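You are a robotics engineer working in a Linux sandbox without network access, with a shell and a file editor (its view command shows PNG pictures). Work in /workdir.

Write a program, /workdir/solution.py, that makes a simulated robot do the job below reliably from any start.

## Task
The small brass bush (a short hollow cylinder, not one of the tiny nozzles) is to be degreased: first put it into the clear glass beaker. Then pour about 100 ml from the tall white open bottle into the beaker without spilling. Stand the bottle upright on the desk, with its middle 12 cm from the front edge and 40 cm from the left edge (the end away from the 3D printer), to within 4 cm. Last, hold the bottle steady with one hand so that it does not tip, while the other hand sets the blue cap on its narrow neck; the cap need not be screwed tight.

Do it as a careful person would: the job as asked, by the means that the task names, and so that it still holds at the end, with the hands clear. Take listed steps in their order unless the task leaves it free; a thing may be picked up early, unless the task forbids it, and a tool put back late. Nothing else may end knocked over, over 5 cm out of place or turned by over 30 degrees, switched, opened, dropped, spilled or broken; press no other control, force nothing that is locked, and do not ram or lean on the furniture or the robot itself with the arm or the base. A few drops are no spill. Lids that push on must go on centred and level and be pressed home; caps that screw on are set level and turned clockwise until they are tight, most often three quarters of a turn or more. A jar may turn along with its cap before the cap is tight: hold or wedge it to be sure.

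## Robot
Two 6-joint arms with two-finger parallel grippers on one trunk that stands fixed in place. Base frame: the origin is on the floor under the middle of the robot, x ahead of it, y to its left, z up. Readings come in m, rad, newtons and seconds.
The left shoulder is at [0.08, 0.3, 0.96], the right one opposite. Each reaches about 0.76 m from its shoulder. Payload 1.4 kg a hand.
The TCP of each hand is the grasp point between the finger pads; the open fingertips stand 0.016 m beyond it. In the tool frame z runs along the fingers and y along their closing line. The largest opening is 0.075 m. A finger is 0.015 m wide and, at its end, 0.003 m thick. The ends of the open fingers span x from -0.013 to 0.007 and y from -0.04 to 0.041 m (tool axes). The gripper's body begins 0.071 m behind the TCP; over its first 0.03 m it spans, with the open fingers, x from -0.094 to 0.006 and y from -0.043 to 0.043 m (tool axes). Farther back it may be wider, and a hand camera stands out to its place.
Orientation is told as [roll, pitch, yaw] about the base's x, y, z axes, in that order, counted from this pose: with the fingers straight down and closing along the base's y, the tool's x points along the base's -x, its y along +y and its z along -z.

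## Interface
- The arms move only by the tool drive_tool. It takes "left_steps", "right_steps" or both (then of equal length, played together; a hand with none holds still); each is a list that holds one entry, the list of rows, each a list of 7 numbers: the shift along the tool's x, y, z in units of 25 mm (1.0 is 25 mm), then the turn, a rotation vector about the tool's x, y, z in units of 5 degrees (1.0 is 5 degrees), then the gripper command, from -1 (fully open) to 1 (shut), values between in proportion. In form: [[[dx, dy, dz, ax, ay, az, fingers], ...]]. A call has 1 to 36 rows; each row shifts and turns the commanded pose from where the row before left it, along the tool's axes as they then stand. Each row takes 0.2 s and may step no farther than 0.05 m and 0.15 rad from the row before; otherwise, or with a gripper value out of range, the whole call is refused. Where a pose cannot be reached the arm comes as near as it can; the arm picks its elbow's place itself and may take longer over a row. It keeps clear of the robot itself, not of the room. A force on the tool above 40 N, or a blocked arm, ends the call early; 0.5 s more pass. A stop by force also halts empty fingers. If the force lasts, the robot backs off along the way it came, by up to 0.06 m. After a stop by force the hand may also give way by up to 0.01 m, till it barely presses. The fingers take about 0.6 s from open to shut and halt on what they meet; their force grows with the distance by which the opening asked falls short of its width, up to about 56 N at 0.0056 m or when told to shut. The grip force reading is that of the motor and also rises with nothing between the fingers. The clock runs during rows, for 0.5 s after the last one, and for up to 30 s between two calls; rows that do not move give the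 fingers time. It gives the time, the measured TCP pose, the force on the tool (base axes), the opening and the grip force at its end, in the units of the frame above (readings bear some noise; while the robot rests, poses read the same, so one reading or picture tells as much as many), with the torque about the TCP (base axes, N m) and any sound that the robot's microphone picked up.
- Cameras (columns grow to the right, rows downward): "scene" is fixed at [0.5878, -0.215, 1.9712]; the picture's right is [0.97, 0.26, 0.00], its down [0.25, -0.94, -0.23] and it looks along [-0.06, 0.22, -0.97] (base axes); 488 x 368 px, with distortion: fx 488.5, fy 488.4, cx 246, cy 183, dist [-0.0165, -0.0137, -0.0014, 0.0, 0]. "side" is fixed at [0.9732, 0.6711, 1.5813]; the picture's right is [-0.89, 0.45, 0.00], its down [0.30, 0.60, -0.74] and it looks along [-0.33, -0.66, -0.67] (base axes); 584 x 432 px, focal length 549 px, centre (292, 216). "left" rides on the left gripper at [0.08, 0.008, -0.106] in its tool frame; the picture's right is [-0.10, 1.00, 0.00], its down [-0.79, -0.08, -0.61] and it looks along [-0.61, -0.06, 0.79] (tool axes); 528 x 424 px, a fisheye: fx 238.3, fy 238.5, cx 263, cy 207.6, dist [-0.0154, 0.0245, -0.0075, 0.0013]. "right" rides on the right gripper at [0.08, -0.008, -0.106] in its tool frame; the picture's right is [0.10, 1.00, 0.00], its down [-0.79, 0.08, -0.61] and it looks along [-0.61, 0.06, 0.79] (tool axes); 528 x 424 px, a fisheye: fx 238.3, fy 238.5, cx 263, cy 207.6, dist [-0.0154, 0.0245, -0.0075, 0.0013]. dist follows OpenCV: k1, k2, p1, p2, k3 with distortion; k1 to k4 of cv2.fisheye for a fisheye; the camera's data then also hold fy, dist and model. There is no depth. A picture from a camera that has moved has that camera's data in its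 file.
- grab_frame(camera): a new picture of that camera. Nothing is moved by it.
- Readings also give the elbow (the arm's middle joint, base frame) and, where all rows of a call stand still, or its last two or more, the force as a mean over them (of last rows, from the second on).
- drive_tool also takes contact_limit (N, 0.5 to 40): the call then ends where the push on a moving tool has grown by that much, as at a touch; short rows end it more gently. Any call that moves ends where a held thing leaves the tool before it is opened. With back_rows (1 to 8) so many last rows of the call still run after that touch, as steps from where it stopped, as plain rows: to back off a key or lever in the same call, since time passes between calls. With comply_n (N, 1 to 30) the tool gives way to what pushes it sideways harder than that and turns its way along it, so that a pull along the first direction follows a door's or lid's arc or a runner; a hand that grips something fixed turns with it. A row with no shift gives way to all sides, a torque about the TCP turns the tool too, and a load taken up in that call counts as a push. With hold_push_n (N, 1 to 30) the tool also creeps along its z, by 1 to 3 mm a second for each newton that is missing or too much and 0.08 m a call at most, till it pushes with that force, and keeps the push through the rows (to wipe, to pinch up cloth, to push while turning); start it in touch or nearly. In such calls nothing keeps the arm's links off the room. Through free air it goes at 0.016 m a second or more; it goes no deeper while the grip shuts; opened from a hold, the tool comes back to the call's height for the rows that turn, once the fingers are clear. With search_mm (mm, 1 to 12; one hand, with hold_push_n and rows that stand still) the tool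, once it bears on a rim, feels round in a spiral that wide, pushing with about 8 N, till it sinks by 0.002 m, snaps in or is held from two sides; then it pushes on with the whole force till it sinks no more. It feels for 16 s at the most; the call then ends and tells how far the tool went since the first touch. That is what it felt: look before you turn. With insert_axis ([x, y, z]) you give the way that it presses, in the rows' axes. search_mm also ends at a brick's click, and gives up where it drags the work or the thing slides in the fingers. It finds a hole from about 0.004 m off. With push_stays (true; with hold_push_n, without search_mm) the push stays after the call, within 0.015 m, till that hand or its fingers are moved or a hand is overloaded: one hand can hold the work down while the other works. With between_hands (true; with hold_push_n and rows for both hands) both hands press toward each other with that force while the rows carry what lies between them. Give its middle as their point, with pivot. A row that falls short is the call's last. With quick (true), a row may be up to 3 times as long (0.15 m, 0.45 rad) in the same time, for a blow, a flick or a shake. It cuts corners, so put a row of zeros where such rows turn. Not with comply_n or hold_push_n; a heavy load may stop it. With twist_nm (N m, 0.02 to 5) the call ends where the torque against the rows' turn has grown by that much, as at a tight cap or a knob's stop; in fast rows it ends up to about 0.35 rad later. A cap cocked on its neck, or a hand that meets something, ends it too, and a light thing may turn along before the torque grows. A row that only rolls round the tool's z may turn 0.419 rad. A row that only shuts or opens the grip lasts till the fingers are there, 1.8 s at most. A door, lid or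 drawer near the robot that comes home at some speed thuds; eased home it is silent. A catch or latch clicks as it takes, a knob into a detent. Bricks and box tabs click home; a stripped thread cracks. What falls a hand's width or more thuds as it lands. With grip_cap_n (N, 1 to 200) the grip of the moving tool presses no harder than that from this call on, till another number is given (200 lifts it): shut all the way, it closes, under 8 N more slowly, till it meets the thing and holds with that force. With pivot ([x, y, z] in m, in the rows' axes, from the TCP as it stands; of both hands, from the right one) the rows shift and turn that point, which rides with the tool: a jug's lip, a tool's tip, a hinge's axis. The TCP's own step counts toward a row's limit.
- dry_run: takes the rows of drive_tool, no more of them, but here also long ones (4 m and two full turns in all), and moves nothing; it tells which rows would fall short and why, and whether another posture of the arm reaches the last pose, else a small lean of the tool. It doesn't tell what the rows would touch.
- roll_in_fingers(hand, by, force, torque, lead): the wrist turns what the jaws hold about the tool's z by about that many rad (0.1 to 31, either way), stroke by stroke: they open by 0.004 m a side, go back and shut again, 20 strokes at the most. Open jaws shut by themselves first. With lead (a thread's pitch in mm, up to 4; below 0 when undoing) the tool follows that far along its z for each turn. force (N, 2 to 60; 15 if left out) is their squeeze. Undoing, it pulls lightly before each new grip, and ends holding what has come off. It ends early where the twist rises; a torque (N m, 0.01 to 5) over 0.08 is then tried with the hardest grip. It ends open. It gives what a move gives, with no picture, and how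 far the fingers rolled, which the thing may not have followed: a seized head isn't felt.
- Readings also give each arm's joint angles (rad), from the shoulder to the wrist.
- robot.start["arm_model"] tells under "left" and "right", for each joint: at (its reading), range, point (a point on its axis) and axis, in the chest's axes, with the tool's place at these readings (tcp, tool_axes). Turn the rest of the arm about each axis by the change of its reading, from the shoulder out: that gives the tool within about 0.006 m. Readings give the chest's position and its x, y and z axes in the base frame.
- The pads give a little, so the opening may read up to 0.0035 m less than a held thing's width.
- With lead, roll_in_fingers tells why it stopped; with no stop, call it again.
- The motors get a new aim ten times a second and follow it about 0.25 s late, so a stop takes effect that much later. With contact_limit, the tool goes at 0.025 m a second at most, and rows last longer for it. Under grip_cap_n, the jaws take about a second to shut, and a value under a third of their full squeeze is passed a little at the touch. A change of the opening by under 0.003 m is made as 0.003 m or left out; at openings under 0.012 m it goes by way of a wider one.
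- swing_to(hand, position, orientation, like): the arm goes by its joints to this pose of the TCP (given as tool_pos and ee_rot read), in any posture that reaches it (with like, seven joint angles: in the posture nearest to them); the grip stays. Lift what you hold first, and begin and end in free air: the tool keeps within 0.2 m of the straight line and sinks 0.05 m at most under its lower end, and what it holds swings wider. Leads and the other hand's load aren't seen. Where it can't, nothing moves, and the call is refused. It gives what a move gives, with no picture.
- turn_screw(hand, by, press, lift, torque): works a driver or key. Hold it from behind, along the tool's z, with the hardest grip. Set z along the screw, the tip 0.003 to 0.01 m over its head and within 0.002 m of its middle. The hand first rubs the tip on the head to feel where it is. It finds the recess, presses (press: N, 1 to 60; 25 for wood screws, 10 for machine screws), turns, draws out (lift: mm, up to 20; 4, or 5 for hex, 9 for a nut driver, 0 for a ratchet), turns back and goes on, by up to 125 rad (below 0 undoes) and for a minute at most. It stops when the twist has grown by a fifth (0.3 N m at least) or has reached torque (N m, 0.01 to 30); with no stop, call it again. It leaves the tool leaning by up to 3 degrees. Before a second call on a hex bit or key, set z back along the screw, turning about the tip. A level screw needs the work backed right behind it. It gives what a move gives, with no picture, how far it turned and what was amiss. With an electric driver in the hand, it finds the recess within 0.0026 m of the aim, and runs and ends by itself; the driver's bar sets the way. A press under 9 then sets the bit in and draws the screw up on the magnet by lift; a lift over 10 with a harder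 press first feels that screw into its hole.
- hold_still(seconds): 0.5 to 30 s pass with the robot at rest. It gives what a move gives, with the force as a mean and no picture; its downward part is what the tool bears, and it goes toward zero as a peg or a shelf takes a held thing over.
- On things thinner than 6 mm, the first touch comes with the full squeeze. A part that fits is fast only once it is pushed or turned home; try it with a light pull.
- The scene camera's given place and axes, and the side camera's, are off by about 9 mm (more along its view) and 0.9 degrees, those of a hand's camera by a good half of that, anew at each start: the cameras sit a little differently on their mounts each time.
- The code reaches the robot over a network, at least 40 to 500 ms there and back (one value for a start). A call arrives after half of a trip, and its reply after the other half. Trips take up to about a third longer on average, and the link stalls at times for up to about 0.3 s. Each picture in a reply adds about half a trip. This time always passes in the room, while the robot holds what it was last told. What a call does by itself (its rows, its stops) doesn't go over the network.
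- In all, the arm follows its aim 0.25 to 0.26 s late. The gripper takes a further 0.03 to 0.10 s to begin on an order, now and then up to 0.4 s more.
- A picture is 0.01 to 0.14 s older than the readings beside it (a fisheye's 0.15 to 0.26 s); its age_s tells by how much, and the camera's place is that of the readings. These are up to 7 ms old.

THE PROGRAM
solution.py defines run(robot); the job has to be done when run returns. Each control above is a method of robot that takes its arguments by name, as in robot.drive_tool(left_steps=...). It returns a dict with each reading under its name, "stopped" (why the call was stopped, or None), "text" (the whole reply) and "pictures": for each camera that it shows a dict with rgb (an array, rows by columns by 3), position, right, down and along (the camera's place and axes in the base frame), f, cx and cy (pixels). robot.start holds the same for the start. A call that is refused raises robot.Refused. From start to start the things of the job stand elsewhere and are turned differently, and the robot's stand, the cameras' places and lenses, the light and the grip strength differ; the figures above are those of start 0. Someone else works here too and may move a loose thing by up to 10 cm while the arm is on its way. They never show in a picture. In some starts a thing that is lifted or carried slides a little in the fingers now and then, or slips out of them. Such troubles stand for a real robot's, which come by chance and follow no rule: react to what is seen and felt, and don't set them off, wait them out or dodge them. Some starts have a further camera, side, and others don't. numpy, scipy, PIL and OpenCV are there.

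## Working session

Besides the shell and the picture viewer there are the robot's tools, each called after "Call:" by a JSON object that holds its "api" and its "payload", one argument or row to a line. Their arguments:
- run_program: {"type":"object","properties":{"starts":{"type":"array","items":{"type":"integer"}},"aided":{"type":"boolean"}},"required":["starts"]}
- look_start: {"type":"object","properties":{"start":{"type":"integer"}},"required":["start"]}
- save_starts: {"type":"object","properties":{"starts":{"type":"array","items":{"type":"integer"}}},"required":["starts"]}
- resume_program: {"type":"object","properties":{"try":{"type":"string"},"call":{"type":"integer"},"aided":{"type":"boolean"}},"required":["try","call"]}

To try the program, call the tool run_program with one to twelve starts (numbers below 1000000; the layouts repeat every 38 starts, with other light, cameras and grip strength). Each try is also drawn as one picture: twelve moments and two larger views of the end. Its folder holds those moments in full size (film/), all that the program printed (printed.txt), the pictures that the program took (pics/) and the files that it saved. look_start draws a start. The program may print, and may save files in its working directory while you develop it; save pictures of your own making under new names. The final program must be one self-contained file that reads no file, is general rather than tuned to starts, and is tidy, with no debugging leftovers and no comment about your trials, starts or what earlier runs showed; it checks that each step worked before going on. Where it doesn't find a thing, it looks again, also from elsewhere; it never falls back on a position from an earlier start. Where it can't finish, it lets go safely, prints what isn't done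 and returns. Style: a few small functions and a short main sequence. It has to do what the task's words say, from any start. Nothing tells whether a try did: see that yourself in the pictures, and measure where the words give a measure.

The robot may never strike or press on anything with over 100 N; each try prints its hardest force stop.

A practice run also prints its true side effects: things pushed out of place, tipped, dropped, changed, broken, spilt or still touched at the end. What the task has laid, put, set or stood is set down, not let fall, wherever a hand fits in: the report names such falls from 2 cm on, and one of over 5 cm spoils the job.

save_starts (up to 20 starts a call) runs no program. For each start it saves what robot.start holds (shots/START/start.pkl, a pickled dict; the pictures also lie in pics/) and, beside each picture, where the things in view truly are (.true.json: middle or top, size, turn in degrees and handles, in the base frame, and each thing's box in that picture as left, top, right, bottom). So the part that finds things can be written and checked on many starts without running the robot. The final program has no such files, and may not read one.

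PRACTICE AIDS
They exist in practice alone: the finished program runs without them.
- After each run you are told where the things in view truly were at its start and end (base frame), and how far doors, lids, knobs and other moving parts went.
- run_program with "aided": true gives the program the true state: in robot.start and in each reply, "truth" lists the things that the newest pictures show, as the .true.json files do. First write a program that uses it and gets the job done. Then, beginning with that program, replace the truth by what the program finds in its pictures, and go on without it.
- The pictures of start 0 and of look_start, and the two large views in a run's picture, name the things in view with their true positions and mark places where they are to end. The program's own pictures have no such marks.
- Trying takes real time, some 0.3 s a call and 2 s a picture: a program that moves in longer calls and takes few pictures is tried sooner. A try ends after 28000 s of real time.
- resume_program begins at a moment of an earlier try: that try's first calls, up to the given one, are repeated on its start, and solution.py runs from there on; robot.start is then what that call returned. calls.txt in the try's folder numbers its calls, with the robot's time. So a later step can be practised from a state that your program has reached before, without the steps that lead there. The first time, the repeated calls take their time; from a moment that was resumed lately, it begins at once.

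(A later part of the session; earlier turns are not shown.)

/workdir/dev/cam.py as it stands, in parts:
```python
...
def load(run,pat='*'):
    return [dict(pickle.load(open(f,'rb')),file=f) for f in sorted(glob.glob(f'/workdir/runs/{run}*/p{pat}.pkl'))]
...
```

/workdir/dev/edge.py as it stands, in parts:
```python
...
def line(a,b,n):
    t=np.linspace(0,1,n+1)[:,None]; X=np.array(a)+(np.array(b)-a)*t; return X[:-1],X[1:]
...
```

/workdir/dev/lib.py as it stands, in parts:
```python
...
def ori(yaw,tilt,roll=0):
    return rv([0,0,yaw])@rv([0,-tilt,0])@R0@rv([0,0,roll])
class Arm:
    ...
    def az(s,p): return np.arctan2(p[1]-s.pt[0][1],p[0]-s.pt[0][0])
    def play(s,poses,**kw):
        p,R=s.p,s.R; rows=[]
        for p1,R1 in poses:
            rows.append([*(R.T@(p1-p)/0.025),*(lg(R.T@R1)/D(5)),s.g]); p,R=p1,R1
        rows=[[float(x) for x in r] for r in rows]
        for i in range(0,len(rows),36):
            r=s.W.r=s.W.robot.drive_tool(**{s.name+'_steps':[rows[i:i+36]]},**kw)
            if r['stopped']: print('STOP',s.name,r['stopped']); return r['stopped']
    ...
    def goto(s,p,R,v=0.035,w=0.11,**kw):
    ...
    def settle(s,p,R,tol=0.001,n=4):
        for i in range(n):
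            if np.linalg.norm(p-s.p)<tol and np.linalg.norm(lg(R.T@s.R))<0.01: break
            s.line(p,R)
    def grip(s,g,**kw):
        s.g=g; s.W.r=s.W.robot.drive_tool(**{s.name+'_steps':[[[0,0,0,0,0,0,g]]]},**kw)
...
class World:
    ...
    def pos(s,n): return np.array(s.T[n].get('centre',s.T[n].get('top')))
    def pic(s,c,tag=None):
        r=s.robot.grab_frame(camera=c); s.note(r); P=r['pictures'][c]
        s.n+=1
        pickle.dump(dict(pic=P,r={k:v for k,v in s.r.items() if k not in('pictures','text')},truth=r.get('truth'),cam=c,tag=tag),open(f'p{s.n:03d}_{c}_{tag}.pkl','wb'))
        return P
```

```bash
cd /workdir && cat dev/e2.py dev/e3.py dev/cam.py dev/truecam.py dev/edge.py dev/summ.py dev/view.py dev/b.sh
```

```text
def pourpose(lip,al,be,th,t,h):
    B=rv([0,0,al])@rv([0,th,0])
    tcp=lip-B@np.array([0.013,0,0.155-h])
    return tcp,B@rv([0,0,be])@ori(0,t)
def lookat(A,eye,target):
    # tool pose with the camera at eye looking at target
    d=target-eye; yaw=np.arctan2(d[1],d[0]); tilt=np.arctan2(np.hypot(d[0],d[1]),-d[2])
    return yaw,tilt
def run(robot):
    W=World(robot); L,R=W.L,W.R
    b=W.pos('alcohol bottle'); k=W.pos('lab beaker'); t=D(75); h=0.085
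    yaw=R.az(b); O=ori(yaw,t); g=np.array([b[0],b[1],0.75+h]); f=np.array([np.cos(yaw),np.sin(yaw),0])
    R.goto(R.p+[0,0,0.12],ori(0,D(30)))
    R.goto(g-0.09*f+[0,0,0.08],O); R.line(g-0.09*f,O); R.settle(g-0.09*f,O); R.say('pre'); W.pic('right','pre')
    R.line(g-0.05*f,O,v=0.01); R.settle(g-0.05*f,O); W.pic('right','pre2')
    R.line(g,O,v=0.008); R.settle(g,O); R.say('at'); W.pic('right','at'); print(W.T['alcohol bottle'])
    R.grip(1,grip_cap_n=40); R.grip(1); R.say('grip'); W.pic('right','grip'); print(W.T['alcohol bottle'])
    R.line(g+[0,0,0.08],O,v=0.015); R.settle(g+[0,0,0.08],O); R.say('lift'); W.pic('right','lift'); print(W.T['alcohol bottle'])
    L.goto([0.40,0.3,0.95],ori(0,D(30)))
    L.goto([0.47,0.27,0.87],ori(D(-70),D(40))); L.say(); W.pic('left','watch')
    al=R.az(k)+D(50); be=D(-50)
    u=np.array([np.cos(al),np.sin(al),0]); lip=np.array([k[0],k[1],0.845+0.04])-0.012*u
    R.goto(*pourpose(lip+[0,0,0.1]-0.05*u,al,be,0,t,h),v=0.02)
    R.play([pourpose(lip+(1-th/50)*(np.array([0,0,0.1])-0.05*u),al,be,D(th),t,h) for th in range(2,51,2)])
    R.settle(*pourpose(lip,al,be,D(50),t,h))
    for th in range(50,95,4):
        R.line(*pourpose(lip,al,be,D(th),t,h),w=0.02); R.say(th)
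        W.pic('left',th); W.pic('right',th); W.pic('side',th); print(W.T['alcohol bottle'],W.T['lab beaker'])
    R.play([pourpose(lip+max(0,1-th/50)*(np.array([0,0,0.1])-0.05*u),al,be,D(th),t,h) for th in range(90,-1,-3)])
    W.pic('left','end');W.pic('scene','end')
    R.goto(g+[0,0,0.08],O,v=0.02); R.line(g-[0,0,0.005],O,v=0.008); R.say('down'); R.grip(-1); R.line(g-0.08*f,O)
    W.pic('left','end');W.pic('side','end')
def run(robot):
    W=World(robot); L,R=W.L,W.R
    rng=np.random.default_rng(1)
    W.pic('left','s');W.pic('right','s');W.pic('scene','s')
    R.line(R.p+[-0.05,0,0.11],ori(0,D(10))); L.line(L.p+[-0.05,0,0.11],ori(0,D(10)))
    for A,sg in((L,1),(R,-1)):
        A.grip(1)
        for i,(p,yaw,t,ro) in enumerate([([0.35,0.2,1.02],0,15,0),([0.35,0.05,1.02],0,15,0),([0.45,0.05,1.02],-20,30,0),([0.55,0.1,1.0],-20,40,0),([0.6,0.0,0.98],-30,50,0),([0.7,0.1,0.98],-15,65,0),
            ([0.55,0.0,0.98],-30,45,50),([0.55,0.0,0.98],-30,45,-50),([0.5,0.0,0.98],-70,45,0),([0.5,0.0,0.98],10,45,0),([0.4,-0.05,0.98],-45,30,0),([0.45,0.05,1.02],-20,30,0),([0.35,0.2,1.02],0,15,0)]):
            A.goto([p[0],p[1]*sg,p[2]+(0.04 if sg<0 else 0)],ori(D(yaw*sg),D(t+(5 if sg<0 else 0)),D(ro))); W.pic(A.name,i)
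        A.goto([0.3,0.35*sg,1.03],ori(0,D(15)))
import numpy as np, cv2, pickle, glob
from scipy.spatial.transform import Rotation as Rot
R0=np.diag([-1.,1,-1])
def camR(P): 
    return Rot.from_matrix(np.array([P['right'],P['down'],P['along']]).T).as_matrix()
def projc(P,c):
    d=P.get('dist'); f=np.array([P['f'],P.get('fy',P['f'])]); c0=np.array([P['cx'],P['cy']])
    if P.get('model')=='fisheye':
        r=np.hypot(c[...,0],c[...,1])+1e-12; t=np.arctan2(r,c[...,2]); t2=t*t
        td=t*(1+t2*(d[0]+t2*(d[1]+t2*(d[2]+t2*d[3]))))
        return c[...,:2]*(td/r)[...,None]*f+c0
    x,y=c[...,0]/c[...,2],c[...,1]/c[...,2]
    if d is not None:
        r2=x*x+y*y; k=1+r2*(d[0]+r2*(d[1]+r2*d[4]))
        x,y=x*k+2*d[2]*x*y+d[3]*(r2+2*x*x),y*k+d[2]*(r2+2*y*y)+2*d[3]*x*y
    return np.stack([x,y],-1)*f+c0
def proj(P,X): return projc(P,(np.asarray(X)-P['position'])@camR(P))
def tool(r,h): return np.array(r[h+'_tool_pos']),Rot.from_euler('xyz',r[h+'_ee_rot']).as_matrix()@R0
def load(run,pat='*'):
    return [dict(pickle.load(open(f,'rb')),file=f) for f in sorted(glob.glob(f'/workdir/runs/{run}*/p{pat}.pkl'))]
def warp(P,X):
    uv=proj(P,X).astype(np.float32); return cv2.remap(P['rgb'],uv[...,0],uv[...,1],cv2.INTER_CUBIC)
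def gam(im,g=0.5): return (255*(im/255.)**g).astype(np.uint8)[...,::-1].copy()
from cam import *
import json
from scipy.optimize import least_squares
def moved(P,x):
    R=camR(P); R=Rot.from_rotvec(x[:3]).as_matrix()@R
    return dict(P,position=np.array(P['position'])+x[3:6],right=R[:,0],down=R[:,1],along=R[:,2])
A=np.linspace(0,2*np.pi,48,endpoint=False)
def rev(c,prof): return np.array([[c[0]+r*np.cos(a),c[1]+r*np.sin(a),0.75+h] for r,h in prof for a in A])
def pts(t):
    n=t['name']
    if n=='sticky note': return np.array(t['corners'])
    if t.get('tilt',9)>1 or t['foot_top_z'][0]>0.751: return None
    c=t['centre']
    if n=='brass bush': return rev(c,[(.008,0),(.008,.016)])
    if n=='alcohol bottle cap': return rev(c,[(.0165,0),(.0165,.016)])
    if n=='spray cap': return rev(c,[(.0095,0),(.0095,.028)])
    if n=='alcohol bottle': return rev(c,[(.031,0),(.033,.004),(.033,.05),(.033,.105),(.0135,.155)])
def boxres(P,things):
    H,W=P['rgb'].shape[:2]; r=[]
    for t in things:
        X=pts(t) if 'box' in t else None
        if X is None: continue
        b=np.array(t['box'])
        if (b<=1).any() or (b>=[W-1,H-1,W-1,H-1]).any(): continue
        u=proj(P,X); r+=list(np.r_[u.min(0),u.max(0)]-b+[0.5,0.5,0.5,0.5])
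    return np.array(r)
def fit(P,things,rot=None):
    if rot is None:
        o=least_squares(lambda x:np.r_[boxres(moved(P,x),things),x[3:]/0.03],np.zeros(6),loss='soft_l1',x_scale=0.01)
        o=least_squares(lambda x:np.r_[boxres(moved(P,x),things),x[3:]/0.03],o.x,loss='cauchy',f_scale=0.7,x_scale=0.01); x=o.x
    else:
        o=least_squares(lambda x:np.r_[boxres(moved(P,np.r_[rot,x]),things),x/0.05],np.zeros(3),loss='soft_l1',x_scale=0.01)
        o=least_squares(lambda x:np.r_[boxres(moved(P,np.r_[rot,x]),things),x/0.05],o.x,loss='cauchy',f_scale=0.7,x_scale=0.01); x=np.r_[rot,o.x]
    return x,np.median(np.abs(o.fun[:-3])) if len(o.fun)>3 else 9,(np.abs(o.fun[:-3])<1.2).sum()
def raysc(P,uv):
    xy=(np.asarray(uv,float)-[P['cx'],P['cy']])/[P['f'],P.get('fy',P['f'])]; d=P.get('dist')
    if P.get('model')=='fisheye':
        td=np.linalg.norm(xy,axis=-1)+1e-12; t=td.copy()
        for _ in range(6): t2=t*t; t=td/(1+t2*(d[0]+t2*(d[1]+t2*(d[2]+t2*d[3]))))
        return np.concatenate([xy*(np.sin(t)/td)[...,None],np.cos(t)[...,None]],-1)
    if d is not None: xy=cv2.undistortPoints(xy.reshape(-1,1,2),np.eye(3),np.array(d,float)).reshape(xy.shape)
    v=np.concatenate([xy,np.ones(xy.shape[:-1]+(1,))],-1); return v/np.linalg.norm(v,axis=-1,keepdims=True)
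LSD=cv2.createLineSegmentDetector(cv2.LSD_REFINE_STD,0.8,0.6,1.0)
def manh(P,draw=False):
    g=(255*np.sqrt(cv2.cvtColor(P['rgb'],cv2.COLOR_RGB2GRAY)/255.)).astype(np.uint8)
    S=LSD.detect(g)[0].reshape(-1,2,2); L=np.linalg.norm(S[:,0]-S[:,1],axis=1)
    ok=L>12
    if P.get('model')=='fisheye':
        m=S.mean(1)-[P['cx'],P['cy']]
        ok&=(np.linalg.norm(S-[P['cx'],P['cy']],axis=2).max(1)<250)&~((m[:,1]>-30)&(np.abs(m[:,0])<95+0.7*np.clip(m[:,1],0,100)))
    S,L=S[ok],L[ok]
    r=raysc(P,S)@camR(P).T; n=np.cross(r[:,0],r[:,1]); n/=np.linalg.norm(n,axis=1)[:,None]
    mid=r.sum(1); mid/=np.linalg.norm(mid,axis=1)[:,None]
    sig=0.004+0.35/L
    def err(Rs):
        e=np.abs(np.einsum('kij,nj->kni',Rs,n))/np.sqrt(np.maximum(1-np.einsum('kij,nj->kni',Rs,mid)**2,0.05))
        return e
    best=np.zeros(3)
    for step,k in((0.025,6),(0.008,3),(0.002,3)):
        G=best+step*np.stack(np.meshgrid(*[np.arange(-k,k+1)]*3),-1).reshape(-1,3)
        e=err(Rot.from_rotvec(G).as_matrix()).min(2)
        sc=(np.minimum(L,60)*np.exp(-0.5*e**2/(sig**2+(step/2)**2))).sum(1)-20*(G**2).sum(1)/0.07**2
        best=G[sc.argmax()]
    if draw:
        im=gam(P['rgb'],0.7); e=err(Rot.from_rotvec([best]).as_matrix())[0]
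        for s,ee,sg in zip(S,e,sig):
            cv2.line(im,tuple(s[0].astype(int)),tuple(s[1].astype(int)),[(0,0,255),(0,255,0),(255,0,0)][ee.argmin()] if ee.min()<1.5*sg else (0,255,255),1)
        return best,im
    return best
if __name__=='__main__':
  import sys
  from mont import mont
  np.set_printoptions(precision=1,suppress=True,formatter={'float':lambda x:'%5.1f'%x})
  ims=[]
  for d in load(sys.argv[1]):
        P=d['pic']; x,m,n=fit(P,d['truth']); r,im=manh(P,True); y,m2,n2=fit(P,d['truth'],r); ims.append(im)
        tip=np.zeros(3)
        if d['cam']!='scene':
            p,R=tool(d['r'],d['cam']); tip=P['position']+y[3:]+Rot.from_rotvec(r).apply(p-P['position'])-p
        print(d['cam'][0],'%2s'%d['tag'],'box',np.degrees(x[:3]),'%.1f %2d'%(m,n),'manh',np.degrees(r),y[3:]*1000,'%.1f %2d'%(m2,n2),'tip',tip*1000)
  mont([ims[i] for i in (0,2,3,4,5,7,8,9,11,17,19,21)],'/workdir/v/a.png',4,0.9)
from truecam import *
from scipy.ndimage import map_coordinates
BOTTLE=[(0,0),(.031,0),(.033,.003),(.033,.110),(.0135,.137),(.0135,.155),(0,.155)]
CAP=[(0,0),(.0165,0),(.0165,.016),(0,.016)]
BUSH=[(0,0),(.008,0),(.008,.016),(0,.016)]
BEAKER=[(0,0),(.035,0),(.035,.095),(0,.095)]
def outline(prof,eye,M=48,step=0.005):
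    prof=np.array(prof,float); Pp=[prof[0]]
    for a,b in zip(prof,prof[1:]):
        n=1 if a[1]==b[1] else int(np.ceil(np.linalg.norm(b-a)/step))
        Pp+=[a+(b-a)*k/n for k in range(1,n+1)]
    r,h=np.array(Pp).T; a=np.arange(M)*2*np.pi/M
    V=np.stack([np.outer(r,np.cos(a)),np.outer(r,np.sin(a)),np.outer(h,0*a+1)],-1); N=np.roll(V,-1,1)
    nrm=np.cross(N[:-1]-V[1:],N[1:]-V[:-1]); front=((eye-V[:-1])*nrm).sum(-1)>0
    ring=front[:-1].astype(int)-front[1:]; side=np.roll(front,1,1).astype(int)-front
    A=np.r_[V[1:-1][ring>0],N[1:-1][ring<0],V[1:][side>0],V[:-1][side<0]]
    B=np.r_[N[1:-1][ring>0],V[1:-1][ring<0],V[:-1][side>0],V[1:][side<0]]
    return A,B
def seek(P,A,B,k=4):
    a,b=proj(P,A),proj(P,B); m=(a+b)/2; t=b-a; L=np.linalg.norm(t,axis=1)+1e-9; n=np.c_[t[:,1],-t[:,0]]/L[:,None]
    s=np.arange(-k-0.5,k+0.51,0.25); uv=(m[:,None]+s[:,None]*n[:,None]).astype(np.float32)
    I=cv2.remap(cv2.GaussianBlur(P['rgb'].astype(np.float32),(0,0),0.6),uv[...,0],uv[...,1],cv2.INTER_CUBIC)
    g=np.linalg.norm(I[:,4:]-I[:,:-4],axis=2); j=g.argmax(1)
    H,W=P['rgb'].shape[:2]; ok=(m>6).all(1)&(m<[W-6,H-6]).all(1)&(g.max(1)>10)&(j>0)&(j<g.shape[1]-1)
    if P.get('model')=='fisheye':
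        c=m-[P['cx'],P['cy']]; ok&=(np.linalg.norm(c,axis=1)<245)&~((c[:,1]>-20)&(np.abs(c[:,0])<8+0.75*(c[:,1]+20)))
    return (m+s[2:-2][j][:,None]*n)[ok],n[ok],((A+B)/2)[ok],np.minimum(L,3)[ok]
def line(a,b,n):
    t=np.linspace(0,1,n+1)[:,None]; X=np.array(a)+(np.array(b)-a)*t; return X[:-1],X[1:]
def curves(T,eye):
    C=[]
    for n,pr in(('alcohol bottle',BOTTLE[:4]+[(0,.11)]),('alcohol bottle cap',CAP)):
        f=np.r_[T[n]['centre'][:2],0.75]; A,B=outline(pr,eye-f); ok=A[:,2]+B[:,2]<0.21; C.append((A[ok]+f,B[ok]+f))
    f=np.r_[T['brass bush']['centre'][:2],0.766]; a=np.arange(25)*2*np.pi/24; X=f+0.008*np.c_[np.cos(a),np.sin(a),0*a]; C.append((X[:-1],X[1:]))
    c=np.array(T['sticky note']['corners'])
    for i in range(4): C.append(line(c[i]*.9+.1*c[i-1],c[i-1]*.9+.1*c[i],8))
    x,y,z=T['black desk top']['top']
    C.append(line([x+.3,y-.1,z],[x+.3,y+.37,z],40))
    if eye[1]<y+.36: C.append(line([x-.29,y+.38,z],[x+.29,y+.38,z],40))
    if eye[0]>x-.29: C.append(line([x-.3,y-.37,z],[x-.3,y+.37,z],40))
    return np.concatenate([c[0] for c in C]),np.concatenate([c[1] for c in C])
def truepose(P,T,x0):
    x=x0.copy()
    for k in (10,6,3,2,2):
        Q=moved(P,x); m,n,X,w=seek(Q,*curves(T,Q['position']),k)
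        o=least_squares(lambda y:np.r_[((proj(moved(P,y),X)-m)*n).sum(1)*np.sqrt(w),(y-x0)/[.003,.003,.003,.01,.01,.01]],x,loss='cauchy',f_scale=k/4,x_scale=0.01); x=o.x
    return x,(m,n,X,w),np.median(np.abs(o.fun))
if __name__=='__main__':
  import sys,os; from summ import truth; from mont import mont
  os.chdir('/workdir'); np.set_printoptions(formatter={'float':lambda x:'%5.1f'%x})
  for s in (2,3,5):
    T=truth(s); out=[];ims=[]
    for d in load(f'006_start{s}'):
        P=d['pic']; r=manh(P); t=np.zeros(3)
        if d['cam']!='scene':
            p,R=tool(d['r'],d['cam']); t=Rot.from_rotvec(r).apply(P['position']-p)-(P['position']-p)
        x,obs,e=truepose(P,T,np.r_[r,t]); out.append((d,x,obs,e))
        im=gam(P['rgb'],0.7)
        for u in proj(moved(P,x),obs[2]): cv2.circle(im,(round(u[0]),round(u[1])),0,(0,0,255))
        ims.append(im)
        if s==3 and d['cam']!='scene': print(d['cam'][0],'%2s'%d['tag'],np.degrees(x[:3]),np.degrees(x[:3]-r),x[3:]*1000,'tip',1000*(P['position']+x[3:]+Rot.from_rotvec(x[:3]).apply(p-P['position'])-p),'%.2f'%e,len(obs[0]))
    pickle.dump(out,open(f'v/true{s}.pkl','wb'))
    if s==3: mont([ims[i] for i in (3,5,16,18)],'/workdir/v/a.png',2,1.5)
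import json,glob,pickle,sys,os
import numpy as np
def truth(s):
    T={}
    for f in sorted(glob.glob(f'shots/{s}/pics/*.true.json')):
        for t in json.load(open(f))['things']:
            k=t['name']
            c=t.get('centre',t.get('top'))
            if k in T and np.linalg.norm(np.array(T[k].get('centre',T[k].get('top')))-c)>0.002: k=k+'2'
            T.setdefault(k,t)
    return T
if __name__=='__main__':
  for s in sorted(int(x) for x in os.listdir('shots')):
    T=truth(s); d=pickle.load(open(f'shots/{s}/start.pkl','rb'))
    g=lambda n: (T[n].get('centre',T[n].get('top')) if n in T else None)
    print(s,'side' in d['pictures'],'desk',g('black desk top'),T['black desk top']['yaw'],T['black desk top']['size'],'bush',g('brass bush'),T.get('brass bush',{}).get('tilt'),'beak',g('lab beaker'),'bot',g('alcohol bottle'),'cap',g('alcohol bottle cap'),'tower',g('printed test tower'))
import sys; sys.path.insert(0,'/workdir/dev')
from cam import *
from mont import mont
# view.py RUN PATTERN[,PATTERN] COLS SCALE [x0 y0 x1 y1] [flip]
ims=[];L=[]
for pat in sys.argv[2].split(','):
  for d in load(sys.argv[1],pat):
    im=gam(d['pic']['rgb'],0.7)
    if len(sys.argv)>8: x0,y0,x1,y1=map(int,sys.argv[5:9]); im=im[y0:y1,x0:x1]
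    if d['cam'] in('left','right'): im=im[::-1,::-1]
    ims.append(np.ascontiguousarray(im)); L.append(d['file'].split('/')[-1][1:-4])
mont(ims,'/workdir/v/a.png',int(sys.argv[3]),float(sys.argv[4]),L)
#!/bin/bash
cd /workdir; cat dev/lib.py dev/$1.py > solution.py; python3 -m py_compile solution.py
```

```bash
cd /workdir && cat dev/model.py dev/kin.py dev/mont.py; python3 dev/summ.py | cut -c1-260; python3 -c "
import pickle
d=pickle.load(open('shots/0/start.pkl','rb'));print(d['arm_model']['left']); print({k:v for k,v in d['pictures']['left'].items() if k!='rgb'})"
```

```text
from edge import *
from kin import Arm
import sys,os; from summ import truth
os.chdir('/workdir'); np.set_printoptions(formatter={'float':lambda x:'%5.1f'%x},linewidth=200)
def campose(A,d,x):
    h=d['cam']; q=np.array(d['r'][h+'_joint angles'])[[0,1,3,4,5,6]]; P=d['pic']
    p0,R0_,pts,ax=A.fk(q,True); dq=x[:6].copy()
    if len(x)>12:
        com=[(pts[1]+pts[2])/2,(pts[2]+pts[3])/2,pts[4],p0-0.1*R0_[:,2]-0.04*R0_[:,0]]; m=[1.5,1.0,0.8,0.9]; first=[1,2,3,5]
        for j in range(1,6):
            tau=sum(np.cross(c-pts[j],[0,0,-9.8*mm])@ax[j] for c,mm,f in zip(com,m,first) if f>=j)
            dq[j]+=x[11+j]*tau
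    p1,R1=A.fk(q+dq); Rt=R1@R0_.T
    Rc=Rt@camR(P)@Rot.from_rotvec(x[6:9]).as_matrix(); pc=p1+Rt@(P['position']-p0)+R1@x[9:12]
    return dict(P,position=pc,right=Rc[:,0],down=Rc[:,1],along=Rc[:,2]),p1-p0
def segs(P):
    g=(255*np.sqrt(cv2.cvtColor(P['rgb'],cv2.COLOR_RGB2GRAY)/255.)).astype(np.uint8)
    S=LSD.detect(g)[0].reshape(-1,2,2); L=np.linalg.norm(S[:,0]-S[:,1],axis=1); m=S.mean(1)-[P['cx'],P['cy']]
    ok=(L>12)&(np.linalg.norm(S-[P['cx'],P['cy']],axis=2).max(1)<250)&~((m[:,1]>-30)&(np.abs(m[:,0])<95+0.7*np.clip(m[:,1],0,100)))
    r=raysc(P,S[ok]); n=np.cross(r[:,0],r[:,1]); return n/np.linalg.norm(n,axis=1)[:,None],0.004+0.35/L[ok]
if __name__=='__main__':
  for s in (2,3,5):
    T=truth(s); out=pickle.load(open(f'v/true{s}.pkl','rb')); st=pickle.load(open(f'shots/{s}/start.pkl','rb'))
    for h in('left','right'):
      A=Arm(st['arm_model'][h]); O=[o for o in out if o[0]['cam']==h]; SG=[segs(o[0]['pic']) for o in O]
      good=[o for o in O if o[0]['tag'] in('s',0,1,12)]
      sig=np.r_[[0.05]*6,[0.01]*3,[0.005]*3]
      def r0(x): return np.concatenate([np.r_[(campose(A,o[0],x)[0]['position']-moved(o[0]['pic'],o[1])['position'])/0.001,Rot.from_matrix(camR(campose(A,o[0],x)[0])@camR(moved(o[0]['pic'],o[1])).T).as_rotvec()/0.004] for o in good]+[x/sig])
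      x=least_squares(r0,np.zeros(12),x_scale=0.01).x
      for flex in (0,1):
        if flex: x=np.r_[x,np.zeros(5)]; sig=np.r_[sig,[0.01]*5]
        for k in ((6,3,2) if not flex else (3,2)):
          obs=[]
          for o in O:
            Q=campose(A,o[0],x)[0]; obs.append(seek(Q,*curves(T,Q['position']),k))
          def r1(x):
            r=[]
            for o,(m,n,X,w),(sn,ss) in zip(O,obs,SG):
                Q=campose(A,o[0],x)[0]; r.append(((proj(Q,X)-m)*n).sum(1)*np.sqrt(w)/0.5); r.append(np.abs(sn@camR(Q).T).min(1)/ss)
            return np.concatenate(r+[x/sig])
          oo=least_squares(r1,x,x_scale=0.01,loss='cauchy',max_nfev=8); x=oo.x
        print(s,h,'off',np.degrees(x[:6]),'mount',np.degrees(x[6:9]),x[9:12]*1000,'flex',np.degrees(x[12:])*10,'cost %.0f'%oo.cost)
        print('   med px',np.array([np.median(np.abs(((proj(campose(A,o[0],x)[0],X)-m)*n).sum(1)))*10 for o,(m,n,X,w) in zip(O,obs)]))
      print('   tip',np.array([campose(A,O[i][0],x)[1]*1000 for i in (0,3,6)]).ravel())
      pickle.dump(x,open(f'v/model{s}{h}.pkl','wb'))
import numpy as np, pickle
from scipy.spatial.transform import Rotation as Rot
from scipy.optimize import least_squares
R0=np.diag([-1.,1,-1])
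class Arm:
    def __init__(s,m,chest=(0,0,0.96)):
        k=[0,1,3,4,5,6]
        s.at=np.array(m['at'])[k]; s.rng=np.array(m['range'])[k]; s.pt=np.array(m['point'])[k]+chest
        s.ax=np.array(m['axis'])[k]; s.ax/=np.linalg.norm(s.ax,axis=1)[:,None]
        s.tcp=np.array(m['tcp'])+chest; s.R=Rot.from_matrix(np.array(m['tool_axes']).T).as_matrix()
    def fk(s,q,full=False):
        R=np.eye(3); t=np.zeros(3); P=[];A=[]
        for i in range(6):
            P.append(R@s.pt[i]+t);A.append(R@s.ax[i])
            Ri=Rot.from_rotvec(s.ax[i]*(q[i]-s.at[i])).as_matrix()
            t=t+R@(s.pt[i]-Ri@s.pt[i]); R=R@Ri
        if full: return R@s.tcp+t,R@s.R,np.array(P),np.array(A)
        return R@s.tcp+t,R@s.R
    def ik(s,p,R,q=None,it=40):
        q=s.at.copy() if q is None else np.array(q,float)
        for _ in range(it):
            pp,RR,P,A=s.fk(q,True)
            e=np.r_[p-pp,0.2*Rot.from_matrix(R@RR.T).as_rotvec()]
            if np.linalg.norm(e)<1e-4: break
            J=np.r_[np.cross(A,pp-P).T,0.2*A.T]
            dq=J.T@np.linalg.solve(J@J.T+1e-4*np.eye(6),e)
            q=np.clip(q+dq*min(1,0.5/np.abs(dq).max()),s.rng[:,0],s.rng[:,1])
        return q,np.linalg.norm(e)
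def ori(yaw,tilt,roll=0):
    return Rot.from_euler('z',yaw).as_matrix()@Rot.from_euler('y',-tilt).as_matrix()@R0@Rot.from_euler('z',roll).as_matrix()
def arms(s=0):
    d=pickle.load(open(f'/workdir/shots/{s}/start.pkl','rb'))
    return {h:Arm(d['arm_model'][h]) for h in ('left','right')}
if __name__=='__main__':
    A=arms()['left']
    print(A.fk([-0.009, 0.674, 0.96, 1.51, 1.485, -0.37])[0], Rot.from_matrix(A.fk([-0.009, 0.674, 0.96, 1.51, 1.485, -0.37])[1]@R0).as_euler('xyz'))
    for z in (0.76,0.82,0.86,0.92,1.0,1.1):
        out=[]
        for tilt in (0,10,20,30,45,60,75,90):
            ok=[r for r in np.arange(0.05,0.85,0.01) if A.ik(np.array([0.06+r,0.3,z]),ori(0,np.radians(tilt)))[1]<1e-3]
            out.append(f'{tilt}:{min(ok):.2f}-{max(ok):.2f}' if ok else f'{tilt}:-')
        print(z,' '.join(out))
import sys,cv2,numpy as np
def mont(files,out,cols=3,scale=1.0,labels=None):
    ims=[]
    for i,f in enumerate(files):
        im=cv2.imread(f) if isinstance(f,str) else f
        im=cv2.resize(im,None,fx=scale,fy=scale,interpolation=cv2.INTER_CUBIC)
        cv2.putText(im,labels[i] if labels else (f[-28:] if isinstance(f,str) else str(i)),(3,14),0,0.45,(0,255,255),1)
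        ims.append(im)
    h=max(i.shape[0] for i in ims); w=max(i.shape[1] for i in ims)
    rows=(len(ims)+cols-1)//cols
    M=np.zeros((rows*h,cols*w,3),np.uint8)
    for i,im in enumerate(ims): M[i//cols*h:i//cols*h+im.shape[0],i%cols*w:i%cols*w+im.shape[1]]=im
    cv2.imwrite(out,M)
if __name__=='__main__':
    mont(sys.argv[4:],sys.argv[1],int(sys.argv[2]),float(sys.argv[3]))
0 True desk [0.75, -0.08, 0.75] -90.0 [0.72, 0.56] bush [0.754, 0.148, 0.758] 0 beak [0.525, 0.121, 0.797] bot [0.6, -0.148, 0.827] cap [0.566, -0.02, 0.758] tower [0.736, -0.338, 0.871]
1 True desk [0.65, -0.08, 0.75] -90.0 [0.72, 0.56] bush [0.672, 0.146, 0.758] 0 beak [0.547, 0.036, 0.797] bot [0.375, -0.129, 0.827] cap [0.42, 0.041, 0.758] tower [0.636, -0.338, 0.871]
2 True desk [0.55, -0.13, 0.75] -90.0 [0.72, 0.56] bush [0.701, 0.031, 0.758] 0 beak [0.435, 0.0, 0.797] bot [0.318, -0.111, 0.827] cap [0.403, -0.07, 0.758] tower [0.536, -0.388, 0.871]
3 True desk [0.7, -0.08, 0.75] -90.0 [0.72, 0.56] bush [0.725, 0.19, 0.758] 0 beak [0.565, 0.106, 0.797] bot [0.46, -0.147, 0.827] cap [0.528, -0.02, 0.758] tower [0.686, -0.338, 0.871]
4 True desk [0.7, -0.08, 0.75] -90.0 [0.72, 0.56] bush [0.703, 0.148, 0.758] 0 beak [0.547, 0.126, 0.797] bot [0.526, -0.091, 0.827] cap [0.47, 0.037, 0.758] tower [0.686, -0.338, 0.871]
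5 True desk [0.7, -0.08, 0.75] -90.0 [0.72, 0.56] bush [0.657, -0.061, 0.758] 0 beak [0.594, 0.023, 0.797] bot [0.548, -0.1, 0.827] cap [0.47, -0.054, 0.758] tower [0.686, -0.338, 0.871]
6 True desk [0.75, -0.08, 0.75] -90.0 [0.72, 0.56] bush [0.72, 0.113, 0.758] 0 beak [0.676, 0.018, 0.797] bot [0.495, -0.13, 0.827] cap [0.564, -0.02, 0.758] tower [0.736, -0.338, 0.871]
7 True desk [0.55, -0.13, 0.75] -90.0 [0.72, 0.56] bush [0.662, 0.034, 0.758] 0 beak [0.475, -0.042, 0.797] bot [0.334, -0.117, 0.827] cap [0.32, -0.035, 0.758] tower [0.536, -0.388, 0.871]
8 True desk [0.65, -0.13, 0.75] -90.0 [0.72, 0.56] bush [0.715, -0.087, 0.758] 0 beak [0.475, -0.045, 0.797] bot [0.479, -0.252, 0.827] cap [0.42, -0.131, 0.758] tower [0.636, -0.388, 0.871]
9 True desk [0.75, -0.08, 0.75] -90.0 [0.72, 0.56] bush [0.711, 0.064, 0.758] 0 beak [0.569, 0.089, 0.797] bot [0.541, -0.195, 0.827] cap [0.578, -0.02, 0.758] tower [0.736, -0.338, 0.871]
10 True desk [0.7, -0.08, 0.75] -90.0 [0.72, 0.56] bush [0.66, 0.036, 0.758] 0 beak [0.592, 0.095, 0.797] bot [0.475, -0.171, 0.827] cap [0.47, 0.02, 0.758] tower [0.686, -0.338, 0.871]
11 True desk [0.45, -0.13, 0.75] -90.0 [0.72, 0.56] bush [0.639, 0.094, 0.758] 0 beak [0.461, -0.085, 0.797] bot [0.274, -0.185, 0.827] cap [0.337, -0.07, 0.758] tower [0.436, -0.388, 0.871]
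12 True desk [0.7, -0.03, 0.75] -90.0 [0.72, 0.56] bush [0.7, 0.169, 0.758] 0 beak [0.646, 0.036, 0.797] bot [0.505, -0.141, 0.827] cap [0.536, 0.03, 0.758] tower [0.686, -0.288, 0.871]
13 True desk [0.55, -0.03, 0.75] -90.0 [0.72, 0.56] bush [0.739, 0.052, 0.758] 0 beak [0.389, 0.17, 0.797] bot [0.293, -0.072, 0.827] cap [0.429, 0.03, 0.758] tower [0.536, -0.288, 0.871]
14 True desk [0.65, -0.13, 0.75] -90.0 [0.72, 0.56] bush [0.553, 0.108, 0.758] 0 beak [0.524, 0.033, 0.797] bot [0.463, -0.192, 0.827] cap [0.42, -0.038, 0.758] tower [0.636, -0.388, 0.871]
15 True desk [0.7, -0.03, 0.75] -90.0 [0.72, 0.56] bush [0.757, 0.225, 0.758] 0 beak [0.56, 0.126, 0.797] bot [0.529, -0.05, 0.827] cap [0.512, 0.03, 0.758] tower [0.686, -0.288, 0.871]
16 True desk [0.65, -0.08, 0.75] -90.0 [0.72, 0.56] bush [0.717, -0.032, 0.758] 0 beak [0.691, 0.161, 0.797] bot [0.396, -0.151, 0.827] cap [0.553, -0.02, 0.758] tower [0.636, -0.338, 0.871]
17 True desk [0.6, 0.02, 0.75] -90.0 [0.72, 0.56] bush [0.768, 0.221, 0.758] 0 beak [0.55, 0.172, 0.797] bot [0.332, 0.08, 0.827] cap [0.445, 0.08, 0.758] tower [0.586, -0.238, 0.871]
18 True desk [0.65, -0.13, 0.75] -90.0 [0.72, 0.56] bush [0.684, 0.096, 0.758] 0 beak [0.607, 0.042, 0.797] bot [0.389, -0.134, 0.827] cap [0.523, -0.07, 0.758] tower [0.636, -0.388, 0.871]
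19 True desk [0.65, -0.08, 0.75] -90.0 [0.72, 0.56] bush [0.576, -0.035, 0.758] 0 beak [0.545, 0.075, 0.797] bot [0.52, -0.165, 0.827] cap [0.454, -0.02, 0.758] tower [0.636, -0.338, 0.871]
20 True desk [0.7, -0.13, 0.75] -90.0 [0.72, 0.56] bush [0.616, -0.02, 0.758] 0 beak [0.491, 0.028, 0.797] bot [0.444, -0.118, 0.827] cap [0.526, -0.07, 0.758] tower [0.686, -0.388, 0.871]
21 True desk [0.65, -0.13, 0.75] -90.0 [0.72, 0.56] bush [0.683, -0.082, 0.758] 0 beak [0.562, 0.045, 0.797] bot [0.508, -0.217, 0.827] cap [0.42, -0.119, 0.758] tower [0.636, -0.388, 0.871]
22 True desk [0.65, -0.08, 0.75] -90.0 [0.72, 0.56] bush [0.567, 0.135, 0.758] 0 beak [0.455, 0.074, 0.797] bot [0.405, -0.181, 0.827] cap [0.42, -0.077, 0.758] tower [0.636, -0.338, 0.871]
23 True desk [0.75, -0.08, 0.75] -90.0 [0.72, 0.56] bush [0.674, 0.093, 0.758] 0 beak [0.732, 0.019, 0.797] bot [0.495, -0.034, 0.827] cap [0.592, -0.02, 0.758] tower [0.736, -0.338, 0.871]
24 True desk [0.65, -0.13, 0.75] -90.0 [0.72, 0.56] bush [0.659, 0.032, 0.758] 0 beak [0.556, -0.04, 0.797] bot [0.405, -0.159, 0.827] cap [0.42, -0.04, 0.758] tower [0.636, -0.388, 0.871]
25 True desk [0.75, -0.03, 0.75] -90.0 [0.72, 0.56] bush [0.77, 0.174, 0.758] 0 beak [0.678, 0.072, 0.797] bot [0.527, -0.076, 0.827] cap [0.52, 0.077, 0.758] tower [0.736, -0.288, 0.871]
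26 True desk [0.55, -0.03, 0.75] -90.0 [0.72, 0.56] bush [0.719, 0.12, 0.758] 0 beak [0.327, 0.133, 0.797] bot [0.341, -0.122, 0.827] cap [0.371, 0.03, 0.758] tower [0.536, -0.288, 0.871]
27 True desk [0.65, -0.08, 0.75] -90.0 [0.72, 0.56] bush [0.701, 0.104, 0.758] 0 beak [0.52, 0.089, 0.797] bot [0.503, -0.129, 0.827] cap [0.42, -0.055, 0.758] tower [0.636, -0.338, 0.871]
28 True desk [0.7, -0.03, 0.75] -90.0 [0.72, 0.56] bush [0.655, 0.182, 0.758] 0 beak [0.611, 0.086, 0.797] bot [0.562, -0.111, 0.827] cap [0.47, 0.002, 0.758] tower [0.686, -0.288, 0.871]
29 True desk [0.65, -0.08, 0.75] -90.0 [0.72, 0.56] bush [0.617, 0.058, 0.758] 0 beak [0.523, 0.007, 0.797] bot [0.419, -0.159, 0.827] cap [0.42, -0.063, 0.758] tower [0.636, -0.338, 0.871]
30 True desk [0.7, -0.03, 0.75] -90.0 [0.72, 0.56] bush [0.753, 0.109, 0.758] 0 beak [0.771, 0.014, 0.797] bot [0.451, -0.053, 0.827] cap [0.593, 0.03, 0.758] tower [0.686, -0.288, 0.871]
31 True desk [0.7, -0.13, 0.75] -90.0 [0.72, 0.56] bush [0.657, 0.011, 0.758] 0 beak [0.457, 0.02, 0.797] bot [0.461, -0.231, 0.827] cap [0.47, -0.115, 0.758] tower [0.686, -0.388, 0.871]
32 True desk [0.7, -0.08, 0.75] -90.0 [0.72, 0.56] bush [0.737, 0.118, 0.758] 0 beak [0.646, -0.043, 0.797] bot [0.544, -0.253, 0.827] cap [0.557, -0.02, 0.758] tower [0.686, -0.338, 0.871]
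33 True desk [0.7, -0.08, 0.75] -90.0 [0.72, 0.56] bush [0.74, 0.134, 0.758] 0 beak [0.632, 0.045, 0.797] bot [0.56, -0.186, 0.827] cap [0.532, -0.02, 0.758] tower [0.686, -0.338, 0.871]
34 True desk [0.65, -0.08, 0.75] -90.0 [0.72, 0.56] bush [0.751, 0.127, 0.758] 0 beak [0.574, 0.01, 0.797] bot [0.398, -0.083, 0.827] cap [0.489, -0.02, 0.758] tower [0.636, -0.338, 0.871]
35 True desk [0.6, 0.02, 0.75] -90.0 [0.72, 0.56] bush [0.702, 0.038, 0.758] 0 beak [0.629, 0.12, 0.797] bot [0.352, 0.068, 0.827] cap [0.45, 0.08, 0.758] tower [0.586, -0.238, 0.871]
36 True desk [0.5, -0.08, 0.75] -90.0 [0.72, 0.56] bush [0.606, 0.095, 0.758] 0 beak [0.493, -0.037, 0.797] bot [0.267, -0.153, 0.827] cap [0.376, -0.02, 0.758] tower [0.486, -0.338, 0.871]
37 True desk [0.65, -0.03, 0.75] -90.0 [0.72, 0.56] bush [0.718, 0.052, 0.758] 0 beak [0.448, 0.073, 0.797] bot [0.428, -0.151, 0.827] cap [0.42, -0.033, 0.758] tower [0.636, -0.288, 0.871]
38 True desk [0.75, -0.08, 0.75] -90.0 [0.72, 0.56] bush [0.754, 0.148, 0.758] 0 beak [0.525, 0.121, 0.797] bot [0.6, -0.148, 0.827] cap [0.566, -0.02, 0.758] tower [0.736, -0.338, 0.871]
39 True desk [0.65, -0.08, 0.75] -90.0 [0.72, 0.56] bush [0.672, 0.146, 0.758] 0 beak [0.547, 0.036, 0.797] bot [0.375, -0.129, 0.827] cap [0.42, 0.041, 0.758] tower [0.636, -0.338, 0.871]
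{'at': [0.00471, 0.46635, 0.0, 1.62752, 1.04353, 1.57813, -0.00367], 'range': [[-2.58309, 3.01942], [-1.53589, 2.05949], [0.0, 0.0], [0.03491, 3.05433], [-1.53589, 1.53589], [0.03491, 3.10669], [-2.05949, 2.05949]], 'point': [[0.06, 0.3, -0.0409], [0.08, 0.2999, 0.0], [0.08, 0.2999, 0.0], [0.1987, 0.2993, 0.2358], [0.4409, 0.2982, 0.1654], [0.4807, 0.298, 0.0915], [0.4414, 0.2985, 0.0561]], 'axis': [[0.0, 0.0, -1.0], [0.0047, 1.0, 0.0], [0.0, 0.0, 0.0], [0.0047, 1.0, 0.0], [0.0047, 1.0, 0.0], [1.0, -0.0047, 0.0041], [-0.0041, -0.0073, 1.0]], 'slides': [False, False, False, False, False, False, False], 'tcp': [0.3979, 0.2998, -0.0751], 'tool_axes': [[-1.0, 0.0084, -0.0041], [0.0084, 0.9999, 0.0073], [0.0041, 0.0073, -1.0]]}
{'position': array([0.3179, 0.3081, 0.9905]), 'right': array([0.1056, 0.9944, 0.0075]), 'down': array([ 0.783 , -0.0878,  0.6158]), 'along': array([ 0.613 , -0.0591, -0.7878]), 'f': 238.3, 'cx': 263.0, 'cy': 207.6, 'fy': 238.5, 'dist': array([-0.0154,  0.0245, -0.0075,  0.0013]), 'model': 'fisheye', 'age_s': 0.176}
```

View /workdir/start0/pics/000_side.png

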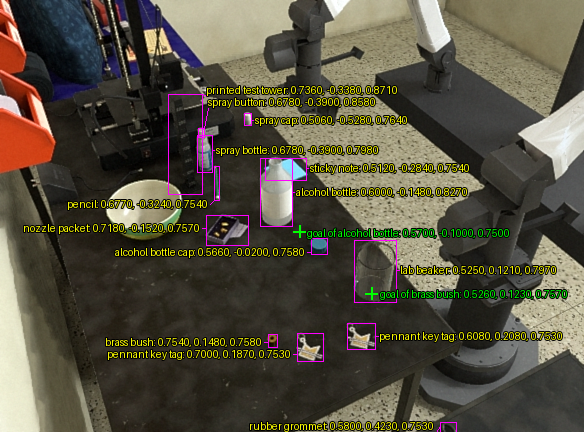

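```bash
cd /workdir && cat > dev/t.py <<'E'
import pickle,numpy as np,sys
sys.path.insert(0,'dev')
np.set_printoptions(precision=4,suppress=True,linewidth=200)
for s in (0,2,3,5,11,26,30):
    d=pickle.load(open(f'shots/{s}/start.pkl','rb'))
    print(s,d['chest position'],d['chest axes'][0],d['arm_model']['left']['point'][:2],d['arm_model']['right']['point'][:2],d['left_tool_pos'],d['pictures']['left']['f'],d['pictures']['left']['rgb'].shape)
for s in (2,3,5):
  for h in('left','right'):
    x=pickle.load(open(f'v/model{s}{h}.pkl','rb'));print(s,h,np.degrees(x[:6]),np.degrees(x[6:9]),x[9:12]*1000,np.degrees(x[12:]))
E
python3 dev/t.py; python3 dev/view.py 006_start3 '*left_0,*left_3,*left_5,*right_1,*right_4,*right_5' 3 1.0
```

```text
0 [0.0001, -0.0001, 0.9599] [1.0, 0.0, 0.0] [[0.06, 0.3, -0.0409], [0.08, 0.2999, 0.0]] [[0.06, -0.3, -0.0409], [0.08, -0.2999, 0.0]] [0.398, 0.3, 0.8849] 238.3 (424, 528, 3)
2 [-0.0001, 0.0001, 0.96] [1.0, 0.0, 0.0] [[0.06, 0.3, -0.0409], [0.08, 0.2999, 0.0]] [[0.06, -0.3, -0.0409], [0.08, -0.3001, 0.0]] [0.3979, 0.2978, 0.8859] 238.3 (424, 528, 3)
3 [-0.0001, 0.0001, 0.96] [1.0, 0.0, 0.0] [[0.06, 0.3, -0.0409], [0.08, 0.2999, 0.0]] [[0.06, -0.3, -0.0409], [0.08, -0.3001, 0.0]] [0.3993, 0.2976, 0.8922] 238.3 (424, 528, 3)
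5 [0.0002, 0.0002, 0.9598] [1.0, 0.0, 0.0] [[0.06, 0.3, -0.0409], [0.08, 0.3001, 0.0]] [[0.06, -0.3, -0.0409], [0.08, -0.3, 0.0]] [0.3968, 0.3006, 0.8854] 238.3 (424, 528, 3)
11 [-0.0001, -0.0001, 0.9601] [1.0, 0.0, 0.0] [[0.06, 0.3, -0.0409], [0.08, 0.3001, 0.0]] [[0.06, -0.3, -0.0409], [0.08, -0.3001, 0.0]] [0.3972, 0.3035, 0.8861] 238.3 (424, 528, 3)
26 [-0.0001, 0.0001, 0.9598] [1.0, 0.0, 0.0] [[0.06, 0.3, -0.0409], [0.08, 0.3001, 0.0]] [[0.06, -0.3, -0.0409], [0.08, -0.2999, 0.0]] [0.3973, 0.3031, 0.8846] 238.3 (424, 528, 3)
30 [-0.0002, 0.0001, 0.96] [1.0, 0.0, 0.0] [[0.06, 0.3, -0.0409], [0.08, 0.2999, 0.0]] [[0.06, -0.3, -0.0409], [0.08, -0.3001, 0.0]] [0.3965, 0.2974, 0.8869] 238.3 (424, 528, 3)
2 left [-0.1292  0.4893 -0.6345  2.7616  0.5677 24.078 ] [ -0.024  -16.507   21.0499] [-10.3663  53.8934   5.9118] [  0.0633  -0.3679   0.7006   0.3882 -10.1591]
2 right [-1.1266  2.82   -6.3124  5.9063 -1.8695 15.9182] [-1.072   8.2405 -9.5958] [ -5.4153 -33.303   10.2047] [ 0.0158  0.0882  0.2518  2.7172 -0.0001]
3 left [-0.5496  1.6335 -4.3089  5.5401 -1.2425 31.7992] [ -0.4518 -20.6467  25.8534] [-22.1825  66.8364  15.8149] [  0.0136   0.0716   0.6574   1.9013 -17.3076]
3 right [  0.8584  -0.823   -3.9065  -1.6548   0.1871 -56.1539] [  0.1054 -34.0275  43.6026] [-32.7666 127.8775  -0.8922] [ 0.0932 -0.0136  0.022  -2.1462 15.8142]
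5 left [ 0.4529 -0.3067  0.9191 -0.7246  1.5481 12.3912] [-0.5281 -6.375   9.3109] [-2.1838 25.1645  1.5939] [ 0.0079 -0.2067  0.6899  0.1852  6.2757]
5 right [ 0.0953  2.0927 -5.1386  3.828   0.6471 -1.0119] [-0.6155 -0.356  -0.6469] [-1.8872  3.5535  7.0292] [ 0.0203  0.1374  0.0921  0.2881 -9.4904]
```

View /workdir/v/a.png

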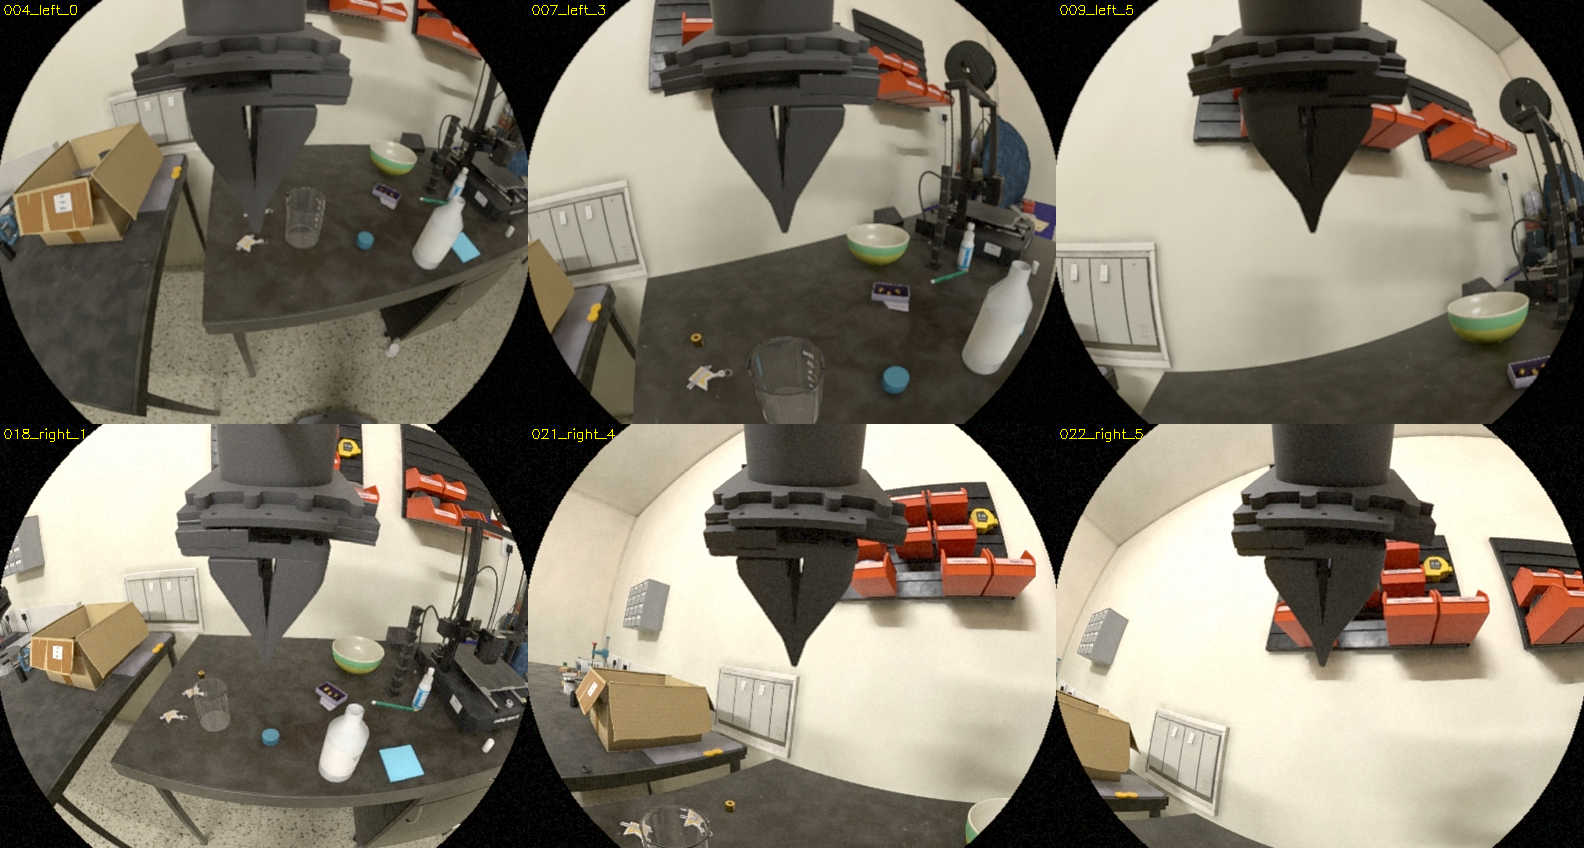

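```bash
cd /workdir && cat > dev/e4.py <<'E'
def run(robot):
    W=World(robot); L,R=W.L,W.R
    def show(t):
        W.pic('left',t); c=W.T['alcohol bottle cap']; b=W.T['alcohol bottle']
        print(t,'cap',c['centre'],c['tilt'],'bot',b['centre'],b['tilt'],'tcp',L.p,'F',L.F,'w',L.width)
    c=W.pos('alcohol bottle cap'); b=W.pos('alcohol bottle')
    L.line(L.p+[-0.05,0,0.11],ori(0,D(10)))
    t=D(40); O=ori(L.az(c),t); g=np.r_[c[:2],0.75+0.019]
    L.grip(-0.5)
    L.goto(g+[0,0,0.15],O); L.line(g+[0,0,0.04],O); L.settle(g+[0,0,0.04],O); show('pre')
    L.line(g,O,v=0.006); L.settle(g,O); show('at')
    L.grip(1,grip_cap_n=15); L.grip(1); show('grip')
    L.line(g+[0,0,0.2],O,v=0.02); show('up')
    O=ori(L.az(b),t)
    for off in ([0,0],[0.002,0],[0,0.003],[0.004,0],[0,0]):
        b=W.pos('alcohol bottle')
        tgt=np.r_[b[:2]+off,0.905+0.008+0.006]
        for k in range(3):
            p=L.p+tgt-W.pos('alcohol bottle cap')
            if k==0: p=p+[0,0,0.01]
            L.line(p,O,v=0.015); L.settle(p,O,tol=0.0007); W.pic('left','al')
        show(f'above{off}')
        for k in range(5):
            L.play([(L.p-[0,0,0.002],L.R),(L.p-[0,0,0.004],L.R)]); show(f'down{k}')
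        if off==[0,0] and W.n>40: break
        L.line(L.p+[0,0,0.03],O,v=0.005)
    L.grip(-0.5); show('open'); L.line(L.p+[0,0,0.05],O,v=0.005); show('end')
E
dev/b.sh e4
```

```text
(no output)
```

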